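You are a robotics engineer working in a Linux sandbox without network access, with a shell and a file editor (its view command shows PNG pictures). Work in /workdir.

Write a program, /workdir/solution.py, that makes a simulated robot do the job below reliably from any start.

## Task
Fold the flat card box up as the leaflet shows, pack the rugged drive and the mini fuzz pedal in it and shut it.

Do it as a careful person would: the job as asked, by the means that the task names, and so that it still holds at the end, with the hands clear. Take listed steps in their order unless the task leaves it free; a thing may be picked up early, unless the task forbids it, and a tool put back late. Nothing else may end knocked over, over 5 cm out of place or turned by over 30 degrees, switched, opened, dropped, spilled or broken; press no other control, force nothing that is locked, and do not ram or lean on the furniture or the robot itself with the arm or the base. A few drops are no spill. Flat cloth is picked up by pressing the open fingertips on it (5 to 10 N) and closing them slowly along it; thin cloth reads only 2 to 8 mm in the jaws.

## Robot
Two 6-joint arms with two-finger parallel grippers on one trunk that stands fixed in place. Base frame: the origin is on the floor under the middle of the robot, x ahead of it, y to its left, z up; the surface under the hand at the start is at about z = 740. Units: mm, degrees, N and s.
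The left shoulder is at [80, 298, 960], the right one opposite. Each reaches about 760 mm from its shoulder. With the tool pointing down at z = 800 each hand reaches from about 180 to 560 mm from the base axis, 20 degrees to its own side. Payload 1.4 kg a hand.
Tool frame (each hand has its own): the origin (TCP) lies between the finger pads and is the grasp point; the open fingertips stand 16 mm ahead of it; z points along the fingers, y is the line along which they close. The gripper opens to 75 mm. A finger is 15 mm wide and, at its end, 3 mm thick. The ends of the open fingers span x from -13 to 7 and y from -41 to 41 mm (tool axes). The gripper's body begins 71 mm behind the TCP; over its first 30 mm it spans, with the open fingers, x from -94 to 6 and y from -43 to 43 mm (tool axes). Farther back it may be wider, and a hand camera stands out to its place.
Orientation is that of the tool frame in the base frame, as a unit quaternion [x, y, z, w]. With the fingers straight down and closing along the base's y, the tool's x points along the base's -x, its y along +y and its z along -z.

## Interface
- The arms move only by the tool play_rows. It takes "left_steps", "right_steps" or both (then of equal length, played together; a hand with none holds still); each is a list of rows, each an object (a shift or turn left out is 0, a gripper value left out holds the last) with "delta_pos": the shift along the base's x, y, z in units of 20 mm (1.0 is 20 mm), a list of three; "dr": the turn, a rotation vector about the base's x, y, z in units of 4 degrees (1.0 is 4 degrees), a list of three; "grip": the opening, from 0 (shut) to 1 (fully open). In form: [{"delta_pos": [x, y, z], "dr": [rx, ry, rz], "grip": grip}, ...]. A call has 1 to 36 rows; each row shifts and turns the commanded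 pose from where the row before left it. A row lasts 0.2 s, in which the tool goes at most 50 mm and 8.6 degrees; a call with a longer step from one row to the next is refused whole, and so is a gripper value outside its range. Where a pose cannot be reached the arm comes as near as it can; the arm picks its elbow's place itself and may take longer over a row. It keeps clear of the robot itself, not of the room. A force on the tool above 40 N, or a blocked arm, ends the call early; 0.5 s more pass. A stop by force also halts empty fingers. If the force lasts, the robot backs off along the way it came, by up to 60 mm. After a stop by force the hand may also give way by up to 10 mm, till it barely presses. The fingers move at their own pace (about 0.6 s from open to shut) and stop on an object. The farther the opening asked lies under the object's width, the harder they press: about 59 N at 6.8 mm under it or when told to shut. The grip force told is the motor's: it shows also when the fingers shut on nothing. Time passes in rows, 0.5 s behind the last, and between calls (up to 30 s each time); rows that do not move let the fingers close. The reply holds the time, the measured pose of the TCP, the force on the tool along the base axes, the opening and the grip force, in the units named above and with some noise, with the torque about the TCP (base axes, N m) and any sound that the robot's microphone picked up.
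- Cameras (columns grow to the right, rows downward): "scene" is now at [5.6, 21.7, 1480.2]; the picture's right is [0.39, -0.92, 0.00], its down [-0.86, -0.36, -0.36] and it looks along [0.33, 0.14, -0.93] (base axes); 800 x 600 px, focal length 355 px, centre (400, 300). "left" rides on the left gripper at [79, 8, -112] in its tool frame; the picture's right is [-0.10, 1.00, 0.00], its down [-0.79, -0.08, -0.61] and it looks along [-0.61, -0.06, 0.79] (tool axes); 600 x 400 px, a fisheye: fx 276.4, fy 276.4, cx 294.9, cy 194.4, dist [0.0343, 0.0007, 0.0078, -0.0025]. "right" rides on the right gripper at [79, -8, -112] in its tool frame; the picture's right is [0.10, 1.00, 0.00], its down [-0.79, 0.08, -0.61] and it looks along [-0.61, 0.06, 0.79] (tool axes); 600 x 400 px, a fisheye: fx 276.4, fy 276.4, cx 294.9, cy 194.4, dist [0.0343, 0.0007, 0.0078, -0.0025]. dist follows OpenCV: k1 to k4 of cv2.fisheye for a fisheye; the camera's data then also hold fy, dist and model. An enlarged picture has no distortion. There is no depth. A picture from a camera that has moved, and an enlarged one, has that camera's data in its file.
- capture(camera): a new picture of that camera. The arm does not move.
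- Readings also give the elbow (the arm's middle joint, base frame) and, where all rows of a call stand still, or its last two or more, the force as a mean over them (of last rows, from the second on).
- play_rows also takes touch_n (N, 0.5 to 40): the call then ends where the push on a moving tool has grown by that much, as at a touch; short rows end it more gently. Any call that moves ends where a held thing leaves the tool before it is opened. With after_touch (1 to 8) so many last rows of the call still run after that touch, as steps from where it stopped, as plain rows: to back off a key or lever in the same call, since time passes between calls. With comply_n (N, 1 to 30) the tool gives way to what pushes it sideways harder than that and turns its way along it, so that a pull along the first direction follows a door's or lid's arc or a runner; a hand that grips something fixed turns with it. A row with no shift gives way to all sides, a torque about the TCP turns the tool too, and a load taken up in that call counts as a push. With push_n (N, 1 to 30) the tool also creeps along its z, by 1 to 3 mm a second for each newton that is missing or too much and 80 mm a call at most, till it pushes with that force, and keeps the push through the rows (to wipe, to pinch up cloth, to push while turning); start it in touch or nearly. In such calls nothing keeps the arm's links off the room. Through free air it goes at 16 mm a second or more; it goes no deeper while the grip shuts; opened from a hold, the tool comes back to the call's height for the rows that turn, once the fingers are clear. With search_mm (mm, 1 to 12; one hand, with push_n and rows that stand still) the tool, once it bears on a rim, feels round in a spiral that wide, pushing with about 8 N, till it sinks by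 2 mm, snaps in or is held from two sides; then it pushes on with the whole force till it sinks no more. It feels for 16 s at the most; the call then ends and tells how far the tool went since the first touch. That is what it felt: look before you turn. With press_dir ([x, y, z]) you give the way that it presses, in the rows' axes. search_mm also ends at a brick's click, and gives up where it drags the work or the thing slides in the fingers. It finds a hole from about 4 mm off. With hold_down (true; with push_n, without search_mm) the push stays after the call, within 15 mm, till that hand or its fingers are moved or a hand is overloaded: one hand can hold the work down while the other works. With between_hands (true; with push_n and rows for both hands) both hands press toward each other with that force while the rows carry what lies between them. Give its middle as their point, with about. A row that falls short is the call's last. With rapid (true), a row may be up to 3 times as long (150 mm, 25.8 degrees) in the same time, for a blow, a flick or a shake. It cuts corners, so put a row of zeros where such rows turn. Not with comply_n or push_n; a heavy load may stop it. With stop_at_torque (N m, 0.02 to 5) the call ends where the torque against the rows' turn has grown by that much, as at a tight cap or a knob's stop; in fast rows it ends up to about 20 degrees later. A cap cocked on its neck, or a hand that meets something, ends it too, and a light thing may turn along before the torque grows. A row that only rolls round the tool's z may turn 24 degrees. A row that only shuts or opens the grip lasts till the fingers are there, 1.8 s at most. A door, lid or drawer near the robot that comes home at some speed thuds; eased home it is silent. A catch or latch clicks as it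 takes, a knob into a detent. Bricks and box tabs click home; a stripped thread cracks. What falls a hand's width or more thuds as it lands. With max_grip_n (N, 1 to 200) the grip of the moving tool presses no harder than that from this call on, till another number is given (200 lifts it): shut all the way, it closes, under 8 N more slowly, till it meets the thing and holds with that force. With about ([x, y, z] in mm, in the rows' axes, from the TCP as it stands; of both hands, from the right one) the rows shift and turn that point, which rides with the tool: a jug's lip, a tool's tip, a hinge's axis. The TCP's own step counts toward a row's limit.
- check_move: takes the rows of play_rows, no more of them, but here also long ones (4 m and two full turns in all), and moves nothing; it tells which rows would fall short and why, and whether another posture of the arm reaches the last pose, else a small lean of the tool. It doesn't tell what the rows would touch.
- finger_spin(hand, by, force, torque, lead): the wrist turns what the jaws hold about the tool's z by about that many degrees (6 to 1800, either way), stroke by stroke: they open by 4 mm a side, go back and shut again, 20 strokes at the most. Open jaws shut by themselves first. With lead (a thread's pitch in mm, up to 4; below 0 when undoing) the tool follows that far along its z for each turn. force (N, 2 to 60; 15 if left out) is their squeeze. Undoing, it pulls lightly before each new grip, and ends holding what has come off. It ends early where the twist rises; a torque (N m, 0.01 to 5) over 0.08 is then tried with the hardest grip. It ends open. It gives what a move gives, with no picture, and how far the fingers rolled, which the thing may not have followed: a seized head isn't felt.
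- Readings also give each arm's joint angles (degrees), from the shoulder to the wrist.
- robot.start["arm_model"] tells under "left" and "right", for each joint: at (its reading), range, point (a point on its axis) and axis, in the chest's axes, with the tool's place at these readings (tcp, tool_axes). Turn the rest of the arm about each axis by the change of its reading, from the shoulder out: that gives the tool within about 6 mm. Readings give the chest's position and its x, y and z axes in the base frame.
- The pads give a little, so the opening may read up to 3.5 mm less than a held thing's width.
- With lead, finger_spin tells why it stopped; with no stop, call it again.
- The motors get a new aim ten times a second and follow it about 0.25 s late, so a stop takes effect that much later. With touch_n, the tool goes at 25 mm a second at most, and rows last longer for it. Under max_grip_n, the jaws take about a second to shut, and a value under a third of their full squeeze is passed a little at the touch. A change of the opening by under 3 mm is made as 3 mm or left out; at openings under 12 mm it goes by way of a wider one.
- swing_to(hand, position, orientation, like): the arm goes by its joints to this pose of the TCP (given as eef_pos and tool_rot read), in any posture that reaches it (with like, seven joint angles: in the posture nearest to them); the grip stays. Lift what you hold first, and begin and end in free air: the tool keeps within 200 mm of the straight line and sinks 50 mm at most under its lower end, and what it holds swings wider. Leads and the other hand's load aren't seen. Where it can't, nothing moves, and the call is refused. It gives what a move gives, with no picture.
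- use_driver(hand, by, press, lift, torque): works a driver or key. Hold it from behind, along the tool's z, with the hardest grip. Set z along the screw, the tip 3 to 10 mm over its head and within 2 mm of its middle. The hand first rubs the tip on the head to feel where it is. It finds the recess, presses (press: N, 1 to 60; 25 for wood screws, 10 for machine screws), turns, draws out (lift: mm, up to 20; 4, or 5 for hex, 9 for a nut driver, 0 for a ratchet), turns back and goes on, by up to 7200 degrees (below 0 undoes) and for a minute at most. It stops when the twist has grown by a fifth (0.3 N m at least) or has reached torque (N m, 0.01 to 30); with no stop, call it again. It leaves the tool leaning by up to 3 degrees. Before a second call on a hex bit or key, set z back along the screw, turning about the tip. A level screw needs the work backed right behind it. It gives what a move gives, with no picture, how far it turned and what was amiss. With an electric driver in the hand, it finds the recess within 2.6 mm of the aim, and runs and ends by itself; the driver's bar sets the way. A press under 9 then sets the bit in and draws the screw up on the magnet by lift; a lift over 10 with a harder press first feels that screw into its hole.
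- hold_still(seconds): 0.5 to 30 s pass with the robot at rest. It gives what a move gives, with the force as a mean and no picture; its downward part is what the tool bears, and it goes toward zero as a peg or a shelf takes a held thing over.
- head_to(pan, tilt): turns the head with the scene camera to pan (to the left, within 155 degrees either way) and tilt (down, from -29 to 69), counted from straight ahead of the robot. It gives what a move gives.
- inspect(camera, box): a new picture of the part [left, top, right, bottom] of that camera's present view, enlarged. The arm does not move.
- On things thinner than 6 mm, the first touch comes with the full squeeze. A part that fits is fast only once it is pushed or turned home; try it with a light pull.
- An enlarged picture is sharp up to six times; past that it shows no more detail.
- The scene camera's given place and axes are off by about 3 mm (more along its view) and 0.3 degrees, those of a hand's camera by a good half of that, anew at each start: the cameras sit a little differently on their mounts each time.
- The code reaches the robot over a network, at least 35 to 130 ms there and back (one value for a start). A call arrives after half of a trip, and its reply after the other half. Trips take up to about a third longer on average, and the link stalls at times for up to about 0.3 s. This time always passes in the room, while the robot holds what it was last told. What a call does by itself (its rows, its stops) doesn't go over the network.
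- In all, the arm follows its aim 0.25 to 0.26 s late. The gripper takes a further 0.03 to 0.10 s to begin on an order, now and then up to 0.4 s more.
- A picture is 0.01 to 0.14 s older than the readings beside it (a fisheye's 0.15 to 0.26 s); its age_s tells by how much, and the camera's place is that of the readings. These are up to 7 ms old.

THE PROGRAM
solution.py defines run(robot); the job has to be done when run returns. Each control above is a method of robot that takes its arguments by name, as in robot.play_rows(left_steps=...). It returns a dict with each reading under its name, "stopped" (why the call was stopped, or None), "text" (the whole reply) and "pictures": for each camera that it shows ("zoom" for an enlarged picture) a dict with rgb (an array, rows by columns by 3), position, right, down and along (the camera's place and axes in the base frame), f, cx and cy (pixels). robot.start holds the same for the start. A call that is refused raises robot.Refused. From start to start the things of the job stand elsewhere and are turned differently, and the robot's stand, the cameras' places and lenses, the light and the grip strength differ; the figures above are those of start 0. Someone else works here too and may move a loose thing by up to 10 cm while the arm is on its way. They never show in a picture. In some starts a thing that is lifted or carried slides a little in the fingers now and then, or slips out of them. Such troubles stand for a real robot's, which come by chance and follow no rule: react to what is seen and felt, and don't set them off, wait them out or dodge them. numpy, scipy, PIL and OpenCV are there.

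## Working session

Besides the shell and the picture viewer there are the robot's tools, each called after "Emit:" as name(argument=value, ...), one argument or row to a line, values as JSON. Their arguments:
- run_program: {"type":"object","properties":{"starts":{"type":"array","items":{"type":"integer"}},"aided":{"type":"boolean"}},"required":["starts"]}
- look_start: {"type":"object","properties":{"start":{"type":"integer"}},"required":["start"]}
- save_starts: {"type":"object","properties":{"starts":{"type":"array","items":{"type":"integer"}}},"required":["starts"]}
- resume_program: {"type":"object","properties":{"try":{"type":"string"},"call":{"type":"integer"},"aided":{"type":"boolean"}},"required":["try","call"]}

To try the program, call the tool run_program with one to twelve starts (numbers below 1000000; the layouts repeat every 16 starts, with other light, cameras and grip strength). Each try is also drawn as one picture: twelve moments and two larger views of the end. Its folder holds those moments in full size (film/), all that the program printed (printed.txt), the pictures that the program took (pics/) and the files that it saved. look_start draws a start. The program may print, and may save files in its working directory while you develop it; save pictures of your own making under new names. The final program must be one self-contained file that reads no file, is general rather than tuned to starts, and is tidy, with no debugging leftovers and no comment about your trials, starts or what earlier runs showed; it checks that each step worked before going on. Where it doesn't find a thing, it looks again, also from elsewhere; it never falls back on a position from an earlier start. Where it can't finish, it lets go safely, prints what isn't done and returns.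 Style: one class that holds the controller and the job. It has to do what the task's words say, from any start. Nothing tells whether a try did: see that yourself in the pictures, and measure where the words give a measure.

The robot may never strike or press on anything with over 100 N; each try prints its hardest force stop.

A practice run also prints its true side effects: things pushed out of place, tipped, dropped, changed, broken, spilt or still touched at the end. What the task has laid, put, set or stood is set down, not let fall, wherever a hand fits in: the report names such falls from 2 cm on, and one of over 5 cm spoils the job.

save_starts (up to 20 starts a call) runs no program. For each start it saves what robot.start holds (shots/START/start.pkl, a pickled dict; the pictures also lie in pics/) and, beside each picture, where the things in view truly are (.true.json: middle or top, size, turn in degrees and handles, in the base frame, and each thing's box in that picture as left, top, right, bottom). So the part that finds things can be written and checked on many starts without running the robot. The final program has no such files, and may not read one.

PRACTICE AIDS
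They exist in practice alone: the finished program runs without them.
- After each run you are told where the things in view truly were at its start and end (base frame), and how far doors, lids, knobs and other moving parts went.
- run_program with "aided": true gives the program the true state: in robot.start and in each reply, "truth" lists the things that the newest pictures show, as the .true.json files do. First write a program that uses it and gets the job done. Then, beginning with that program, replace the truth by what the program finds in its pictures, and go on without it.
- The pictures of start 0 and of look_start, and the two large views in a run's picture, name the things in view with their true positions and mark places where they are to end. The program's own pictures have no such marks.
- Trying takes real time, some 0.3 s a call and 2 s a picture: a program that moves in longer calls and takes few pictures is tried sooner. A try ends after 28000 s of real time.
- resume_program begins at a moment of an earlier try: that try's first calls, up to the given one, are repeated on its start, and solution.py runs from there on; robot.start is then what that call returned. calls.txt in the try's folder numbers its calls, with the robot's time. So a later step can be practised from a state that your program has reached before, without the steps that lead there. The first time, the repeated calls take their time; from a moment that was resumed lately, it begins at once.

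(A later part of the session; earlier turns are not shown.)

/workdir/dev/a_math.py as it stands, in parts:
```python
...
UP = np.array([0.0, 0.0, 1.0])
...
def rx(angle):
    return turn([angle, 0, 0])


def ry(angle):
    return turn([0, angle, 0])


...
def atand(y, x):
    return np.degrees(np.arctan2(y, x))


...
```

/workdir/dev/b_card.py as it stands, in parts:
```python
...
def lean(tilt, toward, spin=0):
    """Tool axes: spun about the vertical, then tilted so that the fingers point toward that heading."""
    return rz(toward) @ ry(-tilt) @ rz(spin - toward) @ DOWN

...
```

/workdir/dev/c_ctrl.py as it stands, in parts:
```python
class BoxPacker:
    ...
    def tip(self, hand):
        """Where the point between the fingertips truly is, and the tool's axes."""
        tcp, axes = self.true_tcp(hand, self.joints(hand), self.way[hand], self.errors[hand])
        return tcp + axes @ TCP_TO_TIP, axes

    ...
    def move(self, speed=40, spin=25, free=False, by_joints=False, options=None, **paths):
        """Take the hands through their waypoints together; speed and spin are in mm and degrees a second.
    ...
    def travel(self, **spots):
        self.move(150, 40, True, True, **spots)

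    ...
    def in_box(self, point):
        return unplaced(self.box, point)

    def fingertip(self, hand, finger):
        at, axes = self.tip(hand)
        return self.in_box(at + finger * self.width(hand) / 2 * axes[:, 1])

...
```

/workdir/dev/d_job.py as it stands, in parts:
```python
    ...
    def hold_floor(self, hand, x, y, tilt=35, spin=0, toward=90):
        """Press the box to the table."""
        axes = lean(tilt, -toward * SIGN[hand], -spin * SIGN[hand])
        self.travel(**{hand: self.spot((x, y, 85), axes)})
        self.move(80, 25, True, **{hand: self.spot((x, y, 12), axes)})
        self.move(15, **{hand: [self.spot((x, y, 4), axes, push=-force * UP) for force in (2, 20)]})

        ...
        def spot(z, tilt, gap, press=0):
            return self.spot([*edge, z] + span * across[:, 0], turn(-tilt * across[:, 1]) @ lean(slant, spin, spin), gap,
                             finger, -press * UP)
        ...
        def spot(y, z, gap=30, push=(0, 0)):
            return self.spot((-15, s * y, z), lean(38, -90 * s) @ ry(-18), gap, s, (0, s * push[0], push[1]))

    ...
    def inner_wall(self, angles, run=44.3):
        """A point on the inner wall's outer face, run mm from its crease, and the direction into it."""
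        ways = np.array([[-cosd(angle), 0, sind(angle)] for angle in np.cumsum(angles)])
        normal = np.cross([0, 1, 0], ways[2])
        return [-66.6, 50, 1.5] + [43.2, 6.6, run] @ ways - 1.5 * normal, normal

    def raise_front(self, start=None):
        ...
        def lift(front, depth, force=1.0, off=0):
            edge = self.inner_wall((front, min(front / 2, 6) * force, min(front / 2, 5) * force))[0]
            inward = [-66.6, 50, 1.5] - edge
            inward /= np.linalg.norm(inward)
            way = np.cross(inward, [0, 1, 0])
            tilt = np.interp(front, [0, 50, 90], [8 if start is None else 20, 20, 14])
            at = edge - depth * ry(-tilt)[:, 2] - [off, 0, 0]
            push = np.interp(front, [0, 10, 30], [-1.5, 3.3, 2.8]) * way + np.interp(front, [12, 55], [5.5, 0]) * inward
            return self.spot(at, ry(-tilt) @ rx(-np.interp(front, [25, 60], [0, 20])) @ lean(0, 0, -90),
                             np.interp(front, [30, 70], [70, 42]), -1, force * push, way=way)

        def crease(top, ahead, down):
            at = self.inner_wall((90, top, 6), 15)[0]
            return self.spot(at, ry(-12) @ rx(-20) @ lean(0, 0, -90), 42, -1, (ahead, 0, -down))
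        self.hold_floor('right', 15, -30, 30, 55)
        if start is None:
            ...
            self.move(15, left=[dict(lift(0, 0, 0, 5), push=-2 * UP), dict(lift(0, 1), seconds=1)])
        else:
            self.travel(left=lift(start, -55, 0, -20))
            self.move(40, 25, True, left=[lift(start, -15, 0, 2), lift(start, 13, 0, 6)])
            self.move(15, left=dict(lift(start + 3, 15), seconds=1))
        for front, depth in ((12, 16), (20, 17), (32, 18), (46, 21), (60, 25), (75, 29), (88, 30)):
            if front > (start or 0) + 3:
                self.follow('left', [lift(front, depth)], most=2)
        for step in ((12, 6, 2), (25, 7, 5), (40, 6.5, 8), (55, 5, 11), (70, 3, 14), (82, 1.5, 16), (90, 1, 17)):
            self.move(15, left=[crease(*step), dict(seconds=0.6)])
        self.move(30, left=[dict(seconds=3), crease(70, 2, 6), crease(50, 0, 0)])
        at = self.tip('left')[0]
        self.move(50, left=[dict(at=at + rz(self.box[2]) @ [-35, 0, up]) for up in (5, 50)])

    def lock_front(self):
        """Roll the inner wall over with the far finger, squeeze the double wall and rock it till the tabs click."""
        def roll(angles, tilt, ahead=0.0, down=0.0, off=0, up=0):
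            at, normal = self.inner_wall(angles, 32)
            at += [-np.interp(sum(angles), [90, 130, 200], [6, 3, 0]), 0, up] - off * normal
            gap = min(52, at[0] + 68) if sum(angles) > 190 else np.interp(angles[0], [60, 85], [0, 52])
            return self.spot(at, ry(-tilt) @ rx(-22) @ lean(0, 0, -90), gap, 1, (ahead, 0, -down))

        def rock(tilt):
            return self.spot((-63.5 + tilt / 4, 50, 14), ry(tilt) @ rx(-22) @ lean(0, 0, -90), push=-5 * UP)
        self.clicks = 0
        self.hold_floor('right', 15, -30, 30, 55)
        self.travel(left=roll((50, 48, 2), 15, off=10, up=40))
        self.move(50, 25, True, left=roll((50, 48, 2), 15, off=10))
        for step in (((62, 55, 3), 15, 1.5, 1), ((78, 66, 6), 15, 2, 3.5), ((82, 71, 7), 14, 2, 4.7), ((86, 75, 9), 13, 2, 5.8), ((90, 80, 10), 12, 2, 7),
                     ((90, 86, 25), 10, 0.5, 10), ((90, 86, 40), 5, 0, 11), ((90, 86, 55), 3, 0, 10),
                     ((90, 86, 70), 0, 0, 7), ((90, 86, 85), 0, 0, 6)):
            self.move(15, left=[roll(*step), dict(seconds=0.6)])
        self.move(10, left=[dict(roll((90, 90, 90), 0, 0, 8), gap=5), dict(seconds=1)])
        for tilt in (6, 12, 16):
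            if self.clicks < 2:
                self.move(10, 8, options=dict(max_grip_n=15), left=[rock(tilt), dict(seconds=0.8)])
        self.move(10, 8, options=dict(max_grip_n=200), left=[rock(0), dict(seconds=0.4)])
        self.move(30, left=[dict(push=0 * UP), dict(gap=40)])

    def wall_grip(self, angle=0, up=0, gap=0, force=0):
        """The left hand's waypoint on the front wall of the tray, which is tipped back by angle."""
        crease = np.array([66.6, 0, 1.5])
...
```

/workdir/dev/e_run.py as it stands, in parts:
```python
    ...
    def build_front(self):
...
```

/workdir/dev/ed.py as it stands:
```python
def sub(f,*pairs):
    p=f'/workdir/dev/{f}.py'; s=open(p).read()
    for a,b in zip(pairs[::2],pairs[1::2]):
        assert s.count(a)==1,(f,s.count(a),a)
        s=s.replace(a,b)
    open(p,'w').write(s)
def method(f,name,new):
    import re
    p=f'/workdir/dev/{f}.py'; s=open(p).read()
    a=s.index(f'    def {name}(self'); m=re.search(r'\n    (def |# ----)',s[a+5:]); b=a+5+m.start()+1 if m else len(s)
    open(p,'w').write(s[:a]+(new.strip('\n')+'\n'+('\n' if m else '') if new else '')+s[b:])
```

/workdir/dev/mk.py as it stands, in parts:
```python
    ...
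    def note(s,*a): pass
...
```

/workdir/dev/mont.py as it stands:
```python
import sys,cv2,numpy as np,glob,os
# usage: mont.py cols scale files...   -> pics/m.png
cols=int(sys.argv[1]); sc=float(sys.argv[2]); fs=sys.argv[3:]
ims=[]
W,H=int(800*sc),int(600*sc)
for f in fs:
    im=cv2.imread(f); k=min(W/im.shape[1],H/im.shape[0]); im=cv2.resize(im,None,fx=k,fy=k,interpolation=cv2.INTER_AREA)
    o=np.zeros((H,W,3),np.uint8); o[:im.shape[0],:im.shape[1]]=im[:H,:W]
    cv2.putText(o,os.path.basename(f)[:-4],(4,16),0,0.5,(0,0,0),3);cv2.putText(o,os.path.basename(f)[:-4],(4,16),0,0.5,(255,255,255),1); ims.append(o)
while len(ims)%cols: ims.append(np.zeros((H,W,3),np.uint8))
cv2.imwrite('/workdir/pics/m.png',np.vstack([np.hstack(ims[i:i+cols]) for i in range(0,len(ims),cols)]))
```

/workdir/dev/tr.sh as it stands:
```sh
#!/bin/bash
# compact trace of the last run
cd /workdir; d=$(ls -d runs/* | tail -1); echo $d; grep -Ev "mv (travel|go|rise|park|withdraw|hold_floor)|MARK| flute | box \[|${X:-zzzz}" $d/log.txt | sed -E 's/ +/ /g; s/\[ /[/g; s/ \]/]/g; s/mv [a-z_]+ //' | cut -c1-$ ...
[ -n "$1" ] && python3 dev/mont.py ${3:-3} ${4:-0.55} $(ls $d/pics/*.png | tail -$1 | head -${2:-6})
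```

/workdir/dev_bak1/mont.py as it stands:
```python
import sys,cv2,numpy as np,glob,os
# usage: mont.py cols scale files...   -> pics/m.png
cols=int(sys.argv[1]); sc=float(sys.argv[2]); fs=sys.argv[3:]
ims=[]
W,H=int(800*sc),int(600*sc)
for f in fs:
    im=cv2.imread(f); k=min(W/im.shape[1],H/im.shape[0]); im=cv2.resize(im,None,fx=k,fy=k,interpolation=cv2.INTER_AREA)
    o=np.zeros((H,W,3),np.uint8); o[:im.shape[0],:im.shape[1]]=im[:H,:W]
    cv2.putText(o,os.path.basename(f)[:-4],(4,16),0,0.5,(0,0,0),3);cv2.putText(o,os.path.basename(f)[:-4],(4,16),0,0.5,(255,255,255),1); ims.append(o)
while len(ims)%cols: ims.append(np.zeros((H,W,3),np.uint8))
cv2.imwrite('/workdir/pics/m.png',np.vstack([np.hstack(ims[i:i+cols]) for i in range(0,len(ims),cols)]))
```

View /workdir/pics/m.png

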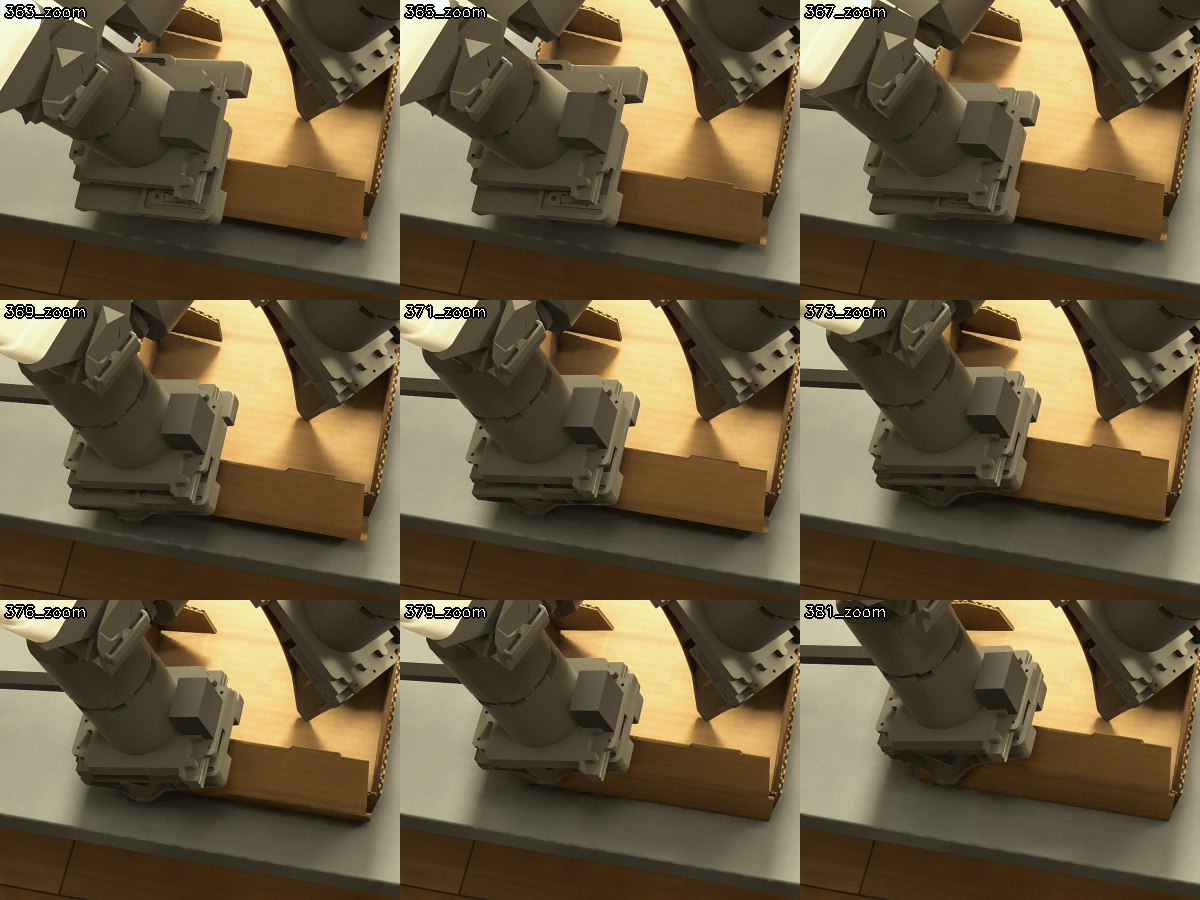

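```bash
cd /workdir && for r in 106_start2 106_start3 106_start8 106_start10; do echo $r; grep -E "mv (raise_front)|CHECK.*front wall up" runs/$r/log.txt | sed -E 's/ +/ /g; s/\[ /[/g; s/ \]/]/g; s/mv [a-z_]+ l//; s/ls=.* F=/F=/' | cut -c1-90 | grep -B11 -m1 CHECK; done
```

```text
106_start2
290  [-133.7 49.7 10.8] err [-0.9 -0.3 -0.] F [-0.9 -1.3 3.9] w 68.8
291  [-122.3 49.5 5.2] err [3.6 -0.5 1.3] F [-9.8 5.9 5.9] w 69.4
300  [-26.6 45.4 75.8] err [14.8 -4.6 5.5] F [-10.3 2.3 0.9] w 42.4
301  [-23.2 45.3 72.8] err [13.6 -4.7 4.1] F [-11.5 2.3 4.4] w 42.4
302  [-18.9 46. 66.5] err [13.2 -4. 0.9] F [-9.8 1.3 6.] w 42.2
303  [-16.4 46.3 59.1] err [11.9 -3.7 -2.4] F [-8. 0.7 7.2] w 42.0
304  [-16.6 46.5 51.7] err [9. -3.5 -4.7] F [-5. 0.6 9.1] w 41.9
305  [-20.3 46.9 42.1] err [4.3 -3.1 -9.9] F [3.1 -2.4 11.4] w 41.7
306  [-22.7 47.9 38.7] err [1.7 -2.1 -10.3] F [-0. -1.8 11.3] w 41.6
307  [-30.4 47.2 60.1] err [-1. -2.8 -2.8] F [4.6 -1.3 -1.9] w 42.1
308  [-63.6 46.8 108.1] err [1.8 -0.4 -2.] F [1.3 1.1 -4.4] w 42.0
314 CHECK folding the front wall up True F=0/50 T=56/48 I=14/0 box [405.2 69.9 2.9] err [-
106_start3
278  [-125.4 52.4 -2.] err [4. 2.4 -1.8] F [-2.1 -2.4 4.8] w 70.0
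279  [-120.5 46.5 5.8] err [2. -3.5 0.5] F [-3. 1.6 -7.5] w 70.4
287  [-34.4 44.9 76.8] err [7.1 -5.1 6.6] F [-12.3 2.6 3.6] w 42.2
288  [-28.9 45.2 74.4] err [8. -4.8 5.8] F [-10.7 0.6 7.1] w 42.2
289  [-22.9 45.6 69.1] err [9.2 -4.4 3.5] F [-10. 1.5 7.2] w 42.2
290  [-19.9 46.3 63.3] err [8.3 -3.7 1.9] F [-5.9 0.1 7.6] w 41.8
291  [-19.3 46.5 57.5] err [6.4 -3.5 1.1] F [-5. -0.1 12.4] w 41.5
292  [-22.3 47.3 44.1] err [2.3 -2.7 -7.9] F [2.6 -1.7 10.6] w 41.5
293  [-24.2 48. 41.2] err [0.2 -2. -7.7] F [1.6 -2.3 13.6] w 41.5
294  [-38.1 46.7 60.5] err [-8.7 -3.3 -2.5] F [5.3 -2.2 -3.1] w 41.8
295  [-76.7 44.2 110.2] err [-3.7 -2.4 -0.2] F [0.8 1.6 -5.6] w 41.8
301 CHECK folding the front wall up True F=51/50 T=56/24 I=12/0 box [396.2 99.6 -0.4] err 
106_start8
312 CHECK folding the front wall up False ls=84/85 rs=-0/86 lf=85/86 rf=0/83 lb=95/96 rb=0
106_start10
311  [-129.8 52.4 -1.] err [-0.5 2.4 -0.8] F [-0.3 -0.4 4.4] w 69.9
312  [-119.7 48. 5.4] err [2.8 -2. 0.1] F [-7. -0.8 -7.2] w 70.2
320  [-33.1 45.2 75.4] err [8.4 -4.8 5.1] F [-12.3 4. 2.4] w 42.1
321  [-29.9 46.1 73.7] err [6.9 -3.9 5.] F [-12.4 2.1 6.9] w 42.1
322  [-36.2 49.8 60.1] err [-4.2 -0.2 -5.5] F [-13. 2.2 6.2] w 42.2
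323  [-39.2 50.2 54.6] err [-10.9 0.2 -6.9] F [-13.1 1.9 12.1] w 42.1
324  [-40.6 49.8 53.] err [-14.9 -0.2 -3.4] F [-9.3 2.3 18.6] w 41.9
325  [-80.6 75. 11.9] err [-56. 25. -40.1] F [-3.2 -0.6 1.2] w 41.9
326  [-81.4 75.2 11.2] err [-57. 25.2 -37.8] F [0.9 -2.2 4.] w 41.9
327  [-48.9 58.6 51.8] err [-19.5 8.6 -11.2] F [6.3 -2.1 -3.8] w 41.9
328  [-84.4 58.7 100.3] err [-0.5 0.1 -1.5] F [1. 1.2 -5.5] w 41.8
334 CHECK folding the front wall up True F=52/55 T=6/0 box [408.9 72.5 -0.4] err [-1.1 3.5
36-
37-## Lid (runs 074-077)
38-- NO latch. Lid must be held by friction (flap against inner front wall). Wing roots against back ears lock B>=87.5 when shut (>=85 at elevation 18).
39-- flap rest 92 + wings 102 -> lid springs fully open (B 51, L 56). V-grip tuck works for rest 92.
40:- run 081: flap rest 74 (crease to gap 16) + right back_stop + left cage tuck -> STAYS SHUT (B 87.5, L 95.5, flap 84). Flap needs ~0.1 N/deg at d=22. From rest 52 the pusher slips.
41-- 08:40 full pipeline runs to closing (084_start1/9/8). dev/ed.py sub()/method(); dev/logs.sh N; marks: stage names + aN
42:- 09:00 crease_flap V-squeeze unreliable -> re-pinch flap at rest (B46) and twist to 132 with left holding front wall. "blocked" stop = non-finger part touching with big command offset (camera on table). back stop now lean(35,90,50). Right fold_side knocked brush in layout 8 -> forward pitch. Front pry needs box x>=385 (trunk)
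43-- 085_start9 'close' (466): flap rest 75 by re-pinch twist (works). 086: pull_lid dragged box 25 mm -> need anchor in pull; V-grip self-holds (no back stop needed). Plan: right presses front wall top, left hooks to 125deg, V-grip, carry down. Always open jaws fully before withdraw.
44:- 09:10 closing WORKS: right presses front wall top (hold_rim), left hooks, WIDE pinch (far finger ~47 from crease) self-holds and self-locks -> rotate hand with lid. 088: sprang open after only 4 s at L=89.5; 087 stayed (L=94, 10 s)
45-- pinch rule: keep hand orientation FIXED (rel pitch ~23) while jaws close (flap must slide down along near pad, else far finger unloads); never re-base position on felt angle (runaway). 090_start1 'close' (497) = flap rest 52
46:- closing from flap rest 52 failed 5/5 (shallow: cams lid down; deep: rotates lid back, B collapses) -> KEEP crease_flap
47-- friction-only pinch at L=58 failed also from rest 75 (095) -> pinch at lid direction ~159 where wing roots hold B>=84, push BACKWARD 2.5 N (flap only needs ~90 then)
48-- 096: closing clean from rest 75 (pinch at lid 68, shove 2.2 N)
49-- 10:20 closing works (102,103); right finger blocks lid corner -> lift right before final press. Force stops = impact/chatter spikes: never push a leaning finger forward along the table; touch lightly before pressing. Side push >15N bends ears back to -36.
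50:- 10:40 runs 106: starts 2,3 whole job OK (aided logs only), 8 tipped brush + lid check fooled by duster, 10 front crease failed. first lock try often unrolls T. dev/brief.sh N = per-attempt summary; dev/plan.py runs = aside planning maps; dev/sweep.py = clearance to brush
```

```bash
cd /workdir && for r in 106_start2 106_start8; do echo $r; grep -E "mv (lock_front)|click" runs/$r/log.txt | sed -E 's/ +/ /g; s/\[ /[/g; s/ \]/]/g; s/mv [a-z_]+ l//' | cut -c1-80 | tail -15; done; grep -E "mv (raise_front|pry)|CHECK.*front wall up|TROUB" runs/106_start8/log.txt | sed -E 's/ +/ /g; s/\[ /[/g; s/ \]/]/g; s/mv //; s/ls=.* F=/F=/' | cut -c1-90 | awk '$1>290' | head -14
```

```text
106_start2
346  [-104.2 50.5 74.8] err [0.3 0.5 0.2] F [0.4 -0. 4.3] w 0.0
347  [-71.9 50.9 72.9] err [3.1 0.9 -0.5] F [-6.6 1.5 0.5] w 3.8
348  [-59.8 51.2 59.7] err [3.7 1.2 -0.4] F [-7.5 2.6 4.3] w 37.7
349  [-53.4 51.6 39.8] err [1. 1.6 -2.2] F [-9.3 2.1 8.2] w 51.5
350  [-49.9 54.8 22.8] err [-1.4 4.8 -9.] F [-3.5 0.5 4.5] w 38.7
351  [-51.9 56.3 16.7] err [-1.3 6.3 -9.3] F [-4.8 0.7 6.6] w 33.3
352  [-53.3 55.9 13.4] err [0. 5.9 -7.] F [-4.3 1.3 5.2] w 28.7
354  [-56.1 56. 9.] err [0.7 6. -7.5] F [-5.1 1.7 3.8] w 22.5
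355  [-59.8 56.3 8.6] err [1. 6.3 -5.2] F [6.3 0.5 4.7] w 15.3
356  [-62.3 56.6 8.4] err [1. 6.6 -4.3] F [7.2 -1.4 3.4] w 8.6
357  [-62.6 56.2 8.1] err [-0.6 6.2 -5.9] F [-8.5 1.4 5.9] w 10.1
358 TEXT ['heard: click, click']
358  [-64.2 56.4 7.8] err [-3.7 6.4 -6.2] F [-10.1 0.6 4.1] w 14.2
359  [-62.3 56.1 7.5] err [1.2 6.1 -6.5] F [8.7 -2.1 -1.] w 8.5
360  [-62.9 54.8 10.4] err F [5.6 -0.6 -3.9] w 39.5
106_start8
358  [-105.8 52.3 75.7] err [-1.4 2.3 1.1] F [1.2 2.3 4.] w 0.0
359  [-71.8 50.2 74.9] err [3.1 0.2 1.4] F [-6.4 2.3 0.3] w 4.0
360  [-60.7 50.4 58.7] err [2.8 0.4 -1.4] F [-6.4 1.6 3.1] w 38.0
361  [-52. 51.2 38.6] err [2.4 1.2 -3.3] F [-7.3 0.7 4.1] w 52.5
362  [-52. 54.2 25.8] err [-3.5 4.2 -6.] F [-3.7 0.7 6.3] w 38.3
363  [-52.3 56.8 17.] err [-1.8 6.8 -9.] F [-4.2 -1.2 5.] w 34.3
364  [-54. 57.1 14.6] err [-0.7 7.1 -5.9] F [-4. 0.3 5.4] w 29.4
365  [-56.3 56.6 13.1] err [0.5 6.6 -3.4] F [-6.9 0.6 7.] w 22.1
366  [-58.8 56.2 13.1] err [2. 6.2 -0.6] F [4.2 1.4 11.9] w 16.8
367  [-63.2 56.4 12.8] err [0. 6.4 0.1] F [6.8 0.2 7.8] w 8.6
368  [-62.4 56.9 12.7] err [-0.4 6.9 -1.3] F [-9.1 0.6 8.] w 10.2
369 TEXT ['heard: click, click']
369  [-63.9 56.7 12.1] err [-3.4 6.7 -1.9] F [-9.4 1.6 7.4] w 13.5
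370  [-62.8 56.2 12.6] err [0.7 6.2 -1.4] F [8.1 0.1 2.8] w 8.6
371  [-63.8 55. 12.9] err F [6.1 -1.2 -2.1] w 39.6
303 pry l [-130.3 13.1 21.3] err [-0.7 3.1 -1.1] F [1.2 0.3 3.9] w 73.9
305 pry l [-133. 13.2 2.] err [-3.4 3.2 1.6] F [1.1 0.3 8.3] w 73.9
306 pry l [-133. 13.9 -0.8] err [-3.4 3.9 -1.2] F [-3.2 1.1 24.9] w 73.9
307 pry l [-134.1 12.2 -0.9] err [-9. 2.2 -1.6] F [-4.9 2.1 19.9] w 58.4
308 pry l [-120.6 13. 9.6] err [-4.3 3. -9.3] F [-9.8 4.8 16.4] w 32.0
309 pry l [-134.2 12.3 73.2] err [-4. 2.3 -1.8] F [5.9 -5.5 -0.9] w 74.9
312 CHECK folding the front wall up False ls=84/85 rs=-0/86 lf=85/86 rf=0/83 lb=95/96 rb=0
314 pry l [-129.9 11.3 22.9] err [-0.3 1.3 0.5] F [-1. -1.5 4.5] w 74.9
316 pry l [-129.6 10.8 1.9] err [-0. 0.8 1.5] F [1.5 0.6 9.1] w 74.9
317 pry l [-129.6 12.2 -1.3] err [-0. 2.2 -1.7] F [-5.4 2. 24.8] w 74.9
318 pry l [-129.8 11.7 -0.8] err [-0.3 1.7 -0.5] F [3.6 -4.2 18.] w 74.9
319 pry l [-132.4 8.7 -0.9] err [-7.3 -1.3 -1.] F [-0.4 -0.8 20.9] w 57.8
320 pry l [-125.5 11.1 13.3] err [-9.2 1.1 -5.7] F [-10.4 5.1 18.1] w 43.6
321 pry l [-133.9 10.5 72.2] err [-3.7 0.5 -2.8] F [6.1 -5. -1.3] w 74.9
```

```bash
cd /workdir && python3 - <<'E'
exec(open('dev/ed.py').read())
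sub('d_job','''        def crease(top, ahead, down):
            at = self.inner_wall((90, top, 6), 15)[0]
            return self.spot(at, ry(-12) @ rx(-20) @ lean(0, 0, -90), 42, -1, (ahead, 0, -down))
''','',
'''way=way)

        self.hold_floor''','''way=way)
        self.hold_floor''',
'''        for step in ((12, 6, 2), (25, 7, 5), (40, 6.5, 8), (55, 5, 11), (70, 3, 14), (82, 1.5, 16), (90, 1, 17)):
            self.move(15, left=[crease(*step), dict(seconds=0.6)])
        self.move(30, left=[dict(seconds=3), crease(70, 2, 6), crease(50, 0, 0)])
''','''        self.crease_top()

    def crease_top(self):
        """Bend the top of the upright front wall over, pushing square to it close above the crease."""
        hinge = np.array([-62, 50, 44])

        def bend(angle, force):
            slope = min(angle - 6, 85)
            return self.spot(hinge + ry(angle) @ (24 * UP), ry(-12) @ rx(-20) @ lean(0, 0, -90), 42, -1,
                             ry(slope) @ [force, 0, 0])
        angle, force = 0, 7
        for _ in range(16):
            point = bend(angle + 16, force)
            self.move(15, left=[point, dict(seconds=0.4)], right=dict(push=point['push'] * [-0.4, -0.4, 0] - 20 * UP))
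            x, _, z = self.fingertip('left', -1) - hinge
            self.note('crease', angle, force, x, z)
            if x < -4:
                break
            force = min(force + (1.5 if atand(x, z) < angle + 8 else 0.4), 17)
            angle = atand(x, z)
            if angle > 100:
                break
        if angle < 85:
            raise RuntimeError('the top does not bend')
        self.folds['top'] = 56
        self.move(30, left=[dict(seconds=3), bend(75, 6), bend(55, 0)], right=dict(push=-20 * UP))
''')
method('d_job','lock_front','''    def lock_front(self):
        """Roll the inner wall over with the far finger, squeeze the double wall and rock it till the tabs click."""
        def roll(angles, tilt, ahead=0.0, down=0.0, off=0, up=0):
            at, normal = self.inner_wall(angles, np.interp(sum(angles), [180, 216], [24, 32]))
            at += [-np.interp(sum(angles), [130, 200], [3, 0]), 0, up] - off * normal
            gap = min(52, at[0] + 72) if sum(angles) > 190 else np.interp(angles[0], [60, 85], [0, 52])
            return self.spot(at, ry(-tilt) @ rx(-22) @ lean(0, 0, -90), gap, 1, (ahead, 0, -down))

        def rock(tilt):
            return self.spot((-63.5 + tilt / 4, 50, 14), ry(tilt) @ rx(-22) @ lean(0, 0, -90), push=-5 * UP)
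        self.hold_floor('right', 15, -30, 30, 55)
        self.travel(left=roll((51, 54, 10), 15, off=12, up=45))
        self.move(50, 25, True, left=roll((51, 54, 10), 15, off=12))
        for step in (((62, 58, 12), 15, 1.5, 1.2), ((78, 66, 13), 15, 3, 3.5), ((90, 76, 15), 13, 3.5, 7),
                     ((90, 86, 25), 10, 1.5, 10), ((90, 86, 40), 5, 0, 11), ((90, 86, 55), 3, 0, 10),
                     ((90, 86, 70), 0, 0, 7), ((90, 86, 85), 0, 0, 6)):
            point = roll(*step)
            self.move(15, left=[point, dict(seconds=0.6)])
            if self.in_box(self.tip('left')[0])[0] < self.in_box(point['at'])[0] - 11:
                raise RuntimeError('the inner wall slipped from under the finger')
        self.move(10, left=[dict(roll((90, 90, 90), 0, 0, 8), gap=5), dict(seconds=1)])
        for tilt in (6, 12, 16):
            if self.clicks < 2:
                self.move(10, 8, options=dict(max_grip_n=15), left=[rock(tilt), dict(seconds=0.8)])
        self.move(10, 8, options=dict(max_grip_n=200), left=[rock(0), dict(seconds=0.4)])
        self.move(30, left=[dict(push=0 * UP), dict(gap=40)])
''')
E
cat > dev/e3.py <<'E'
WATCH=dict(lock_front=((-50,30,40),190),crease_top=((-50,30,40),190))
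TRIES=1
def experiment(d):
    d.build_front()
E
python3 dev/mk.py dev/e3.py 106_start10 build_front
```

```text
resume call 306
DRY EXC [('experiment', 1691), ('build_front', 1507), ('attempt', 1645), ('attempt', 1421), ('check2', 1644), ('raised', 1500), ('outlined_angles', 699)] TypeError("'NoneType' object is not subscriptable")
```

Emit:
resume_program(
  try="106_start10",
  call=306,
  aided=true,
)

```text
start 10: the program ran to its end; ended at 717 s after 78 calls; force stops 0; side effects: none; picture: runs/108_start10/film.png
truly, at the start (base frame, mm): flat card box middle [507.0, 239.0, 741.0], turned -146.0 degrees; rugged drive middle [594.0, -88.0, 749.0], turned -5.0 degrees; flat card box inside top [508.0, 238.0, 743.0], turned -146.0 degrees; mini fuzz pedal middle [470.0, -59.0, 756.0], turned -80.0 degrees; flat card box right front ear middle [363.0, 251.0, 741.0], turned to -0.0 degrees (shut 90.0, open 0.0); flat card box right side middle [413.0, 176.0, 741.0], turned to 0.0 degrees (shut 90.0, open 0.0); cleaner bottle cap middle [391.0, -320.0, 748.0], turned 90.0 degrees; flat card box front wall middle [458.0, 312.0, 741.0], turned to -0.0 degrees (shut 90.0, open 0.0); flat card box wall top middle [444.0, 333.0, 741.0], turned to 0.0 degrees (shut 90.0, open 0.0); flat card box inner wall middle [430.0, 353.0, 741.0], turned to 0.0 degrees (shut 90.0, open 0.0); flat card box right back ear middle [463.0, 103.0, 741.0], turned to 0.0 degrees (shut 90.0, open 0.0); flat card box back wall middle [557.0, 166.0, 741.0], turned to 0.0 degrees (shut 90.0, open 0.0); flat card box left front ear middle [550.0, 377.0, 741.0], turned to -0.0 degrees (shut 90.0, open 0.0); flat card box right lid wing middle [519.0, 37.0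, 741.0], turned to 0.0 degrees (shut 90.0, open 0.0); caddy middle [514.0, -500.0, 766.0], turned -90.0 degrees; flat card box left side middle [601.0, 302.0, 741.0], turned to 0.0 degrees (shut 90.0, open 0.0)
truly, at the end (base frame, mm): flat card box middle [410.0, 68.0, 741.0], turned -91.0 degrees; rugged drive middle [610.0, -107.0, 749.0], turned -51.0 degrees; flat card box inside top [412.0, 68.0, 743.0], turned -91.0 degrees; mini fuzz pedal middle [386.0, -239.0, 756.0], turned -80.0 degrees; cleaner bottle cap middle [391.0, -320.0, 748.0], turned 90.0 degrees; flat card box left front ear middle [347.0, 134.0, 764.0], turned to 89.5 degrees (shut 90.0, open 0.0); flat card box left side middle [411.0, 160.0, 763.0], turned to 88.5 degrees (shut 90.0, open 0.0); flat card box wall top middle [346.0, 69.0, 785.0], turned to 75.3 degrees (shut 90.0, open 0.0); folded teal t-shirt middle [514.0, 557.0, 771.0], turned -89.0 degrees; flat card box front wall middle [343.0, 69.0, 763.0], turned to 89.5 degrees (shut 90.0, open 0.0); flat card box inner wall middle [350.0, 69.0, 765.0], turned to 103.5 degrees (shut 90.0, open 0.0); duster middle [536.0, -244.0, 756.0], its own corners [[522.0, -128.0, 742.0], [463.0, -217.0, 741.0], [452.0, -337.0, 741.0], [604.0, -250.0, 741.0]], 29% lying open; flat card box left back ear middle [472.0, 135.0, 764.0], turned to 93.4 degrees (shut 90.0, open 0.0); folded teal t-shirt middle [523.0, 562.0, 750.0], turned -91.0 degrees; caddy middle [514.0, -500.0, 766.0], turned -90.0 degrees; flat card box right front ear middle [346.0, 4.0, 764.0], turned to 89.5 degrees (shut 90.0, open 0.0)
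truly, parts that move: flat card box right front ear turns from 90 (shut) to 0 (open) degrees: -0 at the start, -27.9 to 144.5 on the way, 89.5 at the end; flat card box right side turns from 90 (shut) to 0 (open) degrees: 0 at the start, -0.1 to 146.5 on the way, 88.5 at the end; flat card box front wall turns from 90 (shut) to 0 (open) degrees: -0 at the start, -0 to 92.8 on the way, 89.5 at the end; flat card box wall top turns from 90 (shut) to 0 (open) degrees: 0 at the start, -0.1 to 98.5 on the way, 75.3 at the end; flat card box inner wall turns from 90 (shut) to 0 (open) degrees: 0 at the start, 0 to 110.4 on the way, 103.5 at the end; flat card box right back ear turns from 90 (shut) to 0 (open) degrees: 0 at the start, -27.9 to 164.1 on the way, 95 at the end; flat card box back wall turns from 90 (shut) to 0 (open) degrees: 0 at the start, 0 to 0.2 on the way, 0 at the end; flat card box left front ear turns from 90 (shut) to 0 (open) degrees: -0 at the start, -30.4 to 143.5 on the way, 89.5 at the end
```

```bash
cd /workdir && X="raise_front|follow" L=60 dev/tr.sh | sed -E 's/ F \[[^]]*\]//'
```

```text
runs/108_start10

306 TRY folding the front wall up
320 l [-29.3 45.1 75.2] err [5.6 -4.9 3.8] w 42.1
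320 r [8.3 -39.1 -1.6] err w 0.0 | F=92 I=10 lb=93 lf=107 ls=82 rb=95 rf=110 rs=83 T=14 box=[410, 69, 741],0,t0
321 crease 0 7 12.3 26.3
322 l [-22.6 45.8 69.7] err [3.1 -4.2 3.2] w 41.9
322 r [7.3 -39.5 -3.6] err w 0.0 | F=93 I=11 lf=111 rf=118 T=32
323 crease 25.0 7.4 19.0 21.0
324 l [-17.2 45.3 61.2] err [3.9 -4.7 0.2] w 41.9
324 r [7.5 -39.5 -3.6] err w 0.0 | rf=117 T=55
325 crease 42.1 7.8 24.4 12.6
326 l [-17.4 44.5 56.6] err [0.6 -5.5 3.5] w 41.8
326 r [8.3 -39.3 -3.3] err w 0.0 | F=92 lf=107 rf=109 T=64 box=[410, 69, 741],-1,t0
327 crease 62.7 8.2 24.2 8.1
328 l [-18.4 43.9 54.4] err [-0.9 -6.1 5.] w 41.6
328 r [9.1 -39. -3.2] err w 0.0 | I=12 lf=108 ls=84 rf=108 rs=84 T=68
329 crease 71.5 8.6 23.3 6.1
330 l [-18.9 44.1 52.6] err [-1.5 -5.9 4.8] w 41.4
330 r [9.1 -39.1 -3.2] err w 0.0 | ls=85 rs=85 T=71
331 crease 75.3 10.1 22.8 4.4
332 l [-19.5 44.3 44.6] err [-2. -5.7 -1.6] w 41.4
332 r [9.1 -39.1 -3.2] err w 0.0 | F=91 lf=99 ls=92 rf=101 rs=92 T=92
333 crease 79.2 11.6 22.2 -3.6
334 l [-19.7 43.8 43.5] err [0.1 -6.2 5.3] w 41.4
334 r [9.1 -39.1 -3.2] err w 0.0 | I=14 lf=98 rf=100 T=93
335 crease 99.2 12.0 22.1 -4.8
336 l [-26.5 44.8 60.7] err [-4.7 -5.2 -1.4] w 41.8
336 r [9.4 -39. -3.1] err w 0.0 | F=79 I=7 lf=88 ls=87 rf=88 rs=86 T=74
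338 l [-61.8 43.6 108.8] err [-0.3 -1.2 -1.9] w 41.8 | F=53 I=4 lf=84 ls=86 rf=84 T=54
345 TRY locking the front wall
350 l [-99.7 51.5 69.1] err [-2.5 1.5 0.2] w 0.0 | F=52 box=[410, 69, 741],0,t0
352 l [-73.4 49.4 63.4] err [0.2 -0.6 -0.2] w 3.8 | F=64 lf=86 ls=85 rf=85 rs=85 T=60
354 l [-64.1 50. 53.2] err [4.5 -0. -0.3] w 37.6 | F=80 I=6 lf=88 rf=88 rs=84 T=74
356 l [-56.7 50.5 39.6] err [5.4 0.5 -2.] w 51.5 | F=91 I=10 lf=98 ls=88 rf=98 rs=88 T=83
358 l [-53.3 50.9 28.5] err [-1.3 0.9 -4.4] w 39.7 | F=90 I=19 lf=93 ls=90 rf=92 rs=90 T=98
360 l [-50.8 55.3 16.] err [1.8 5.3 -9.9] w 39.7 | F=91 I=34 lf=91 rf=90
362 l [-54.6 55.7 12.4] err [0.7 5.7 -8.] w 32.2 | I=47 lf=90
364 l [-56. 55.6 11.1] err [2.8 5.6 -5.4] w 24.8 | F=90 I=56
366 l [-58.3 54.7 11.5] err [4.4 4.7 -2.3] w 19.8 | F=89 I=76 ls=89 rs=89 T=87
368 l [-63. 54.9 11.2] err [2.2 4.9 -1.5] w 8.6 | F=90 I=110 ls=88 rs=88 T=70 box=[410, 68, 741],-1,t0
370 l [-63.2 55.8 10.6] err [-1.2 5.8 -3.4] w 9.9 | F=91 I=104 ls=89 T=76
372 TEXT ['heard: click, click']
372 l [-64.7 56.2 10.3] err [-4.2 6.2 -3.7] w 13.8 | I=101 rs=89 T=80
374 l [-62.8 55.1 10.9] err [0.7 5.1 -3.1] w 8.5 | F=90 I=105 rs=88 T=75
376 l [-65.1 55.6 10.5] err w 39.5 | I=104 ls=88
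```

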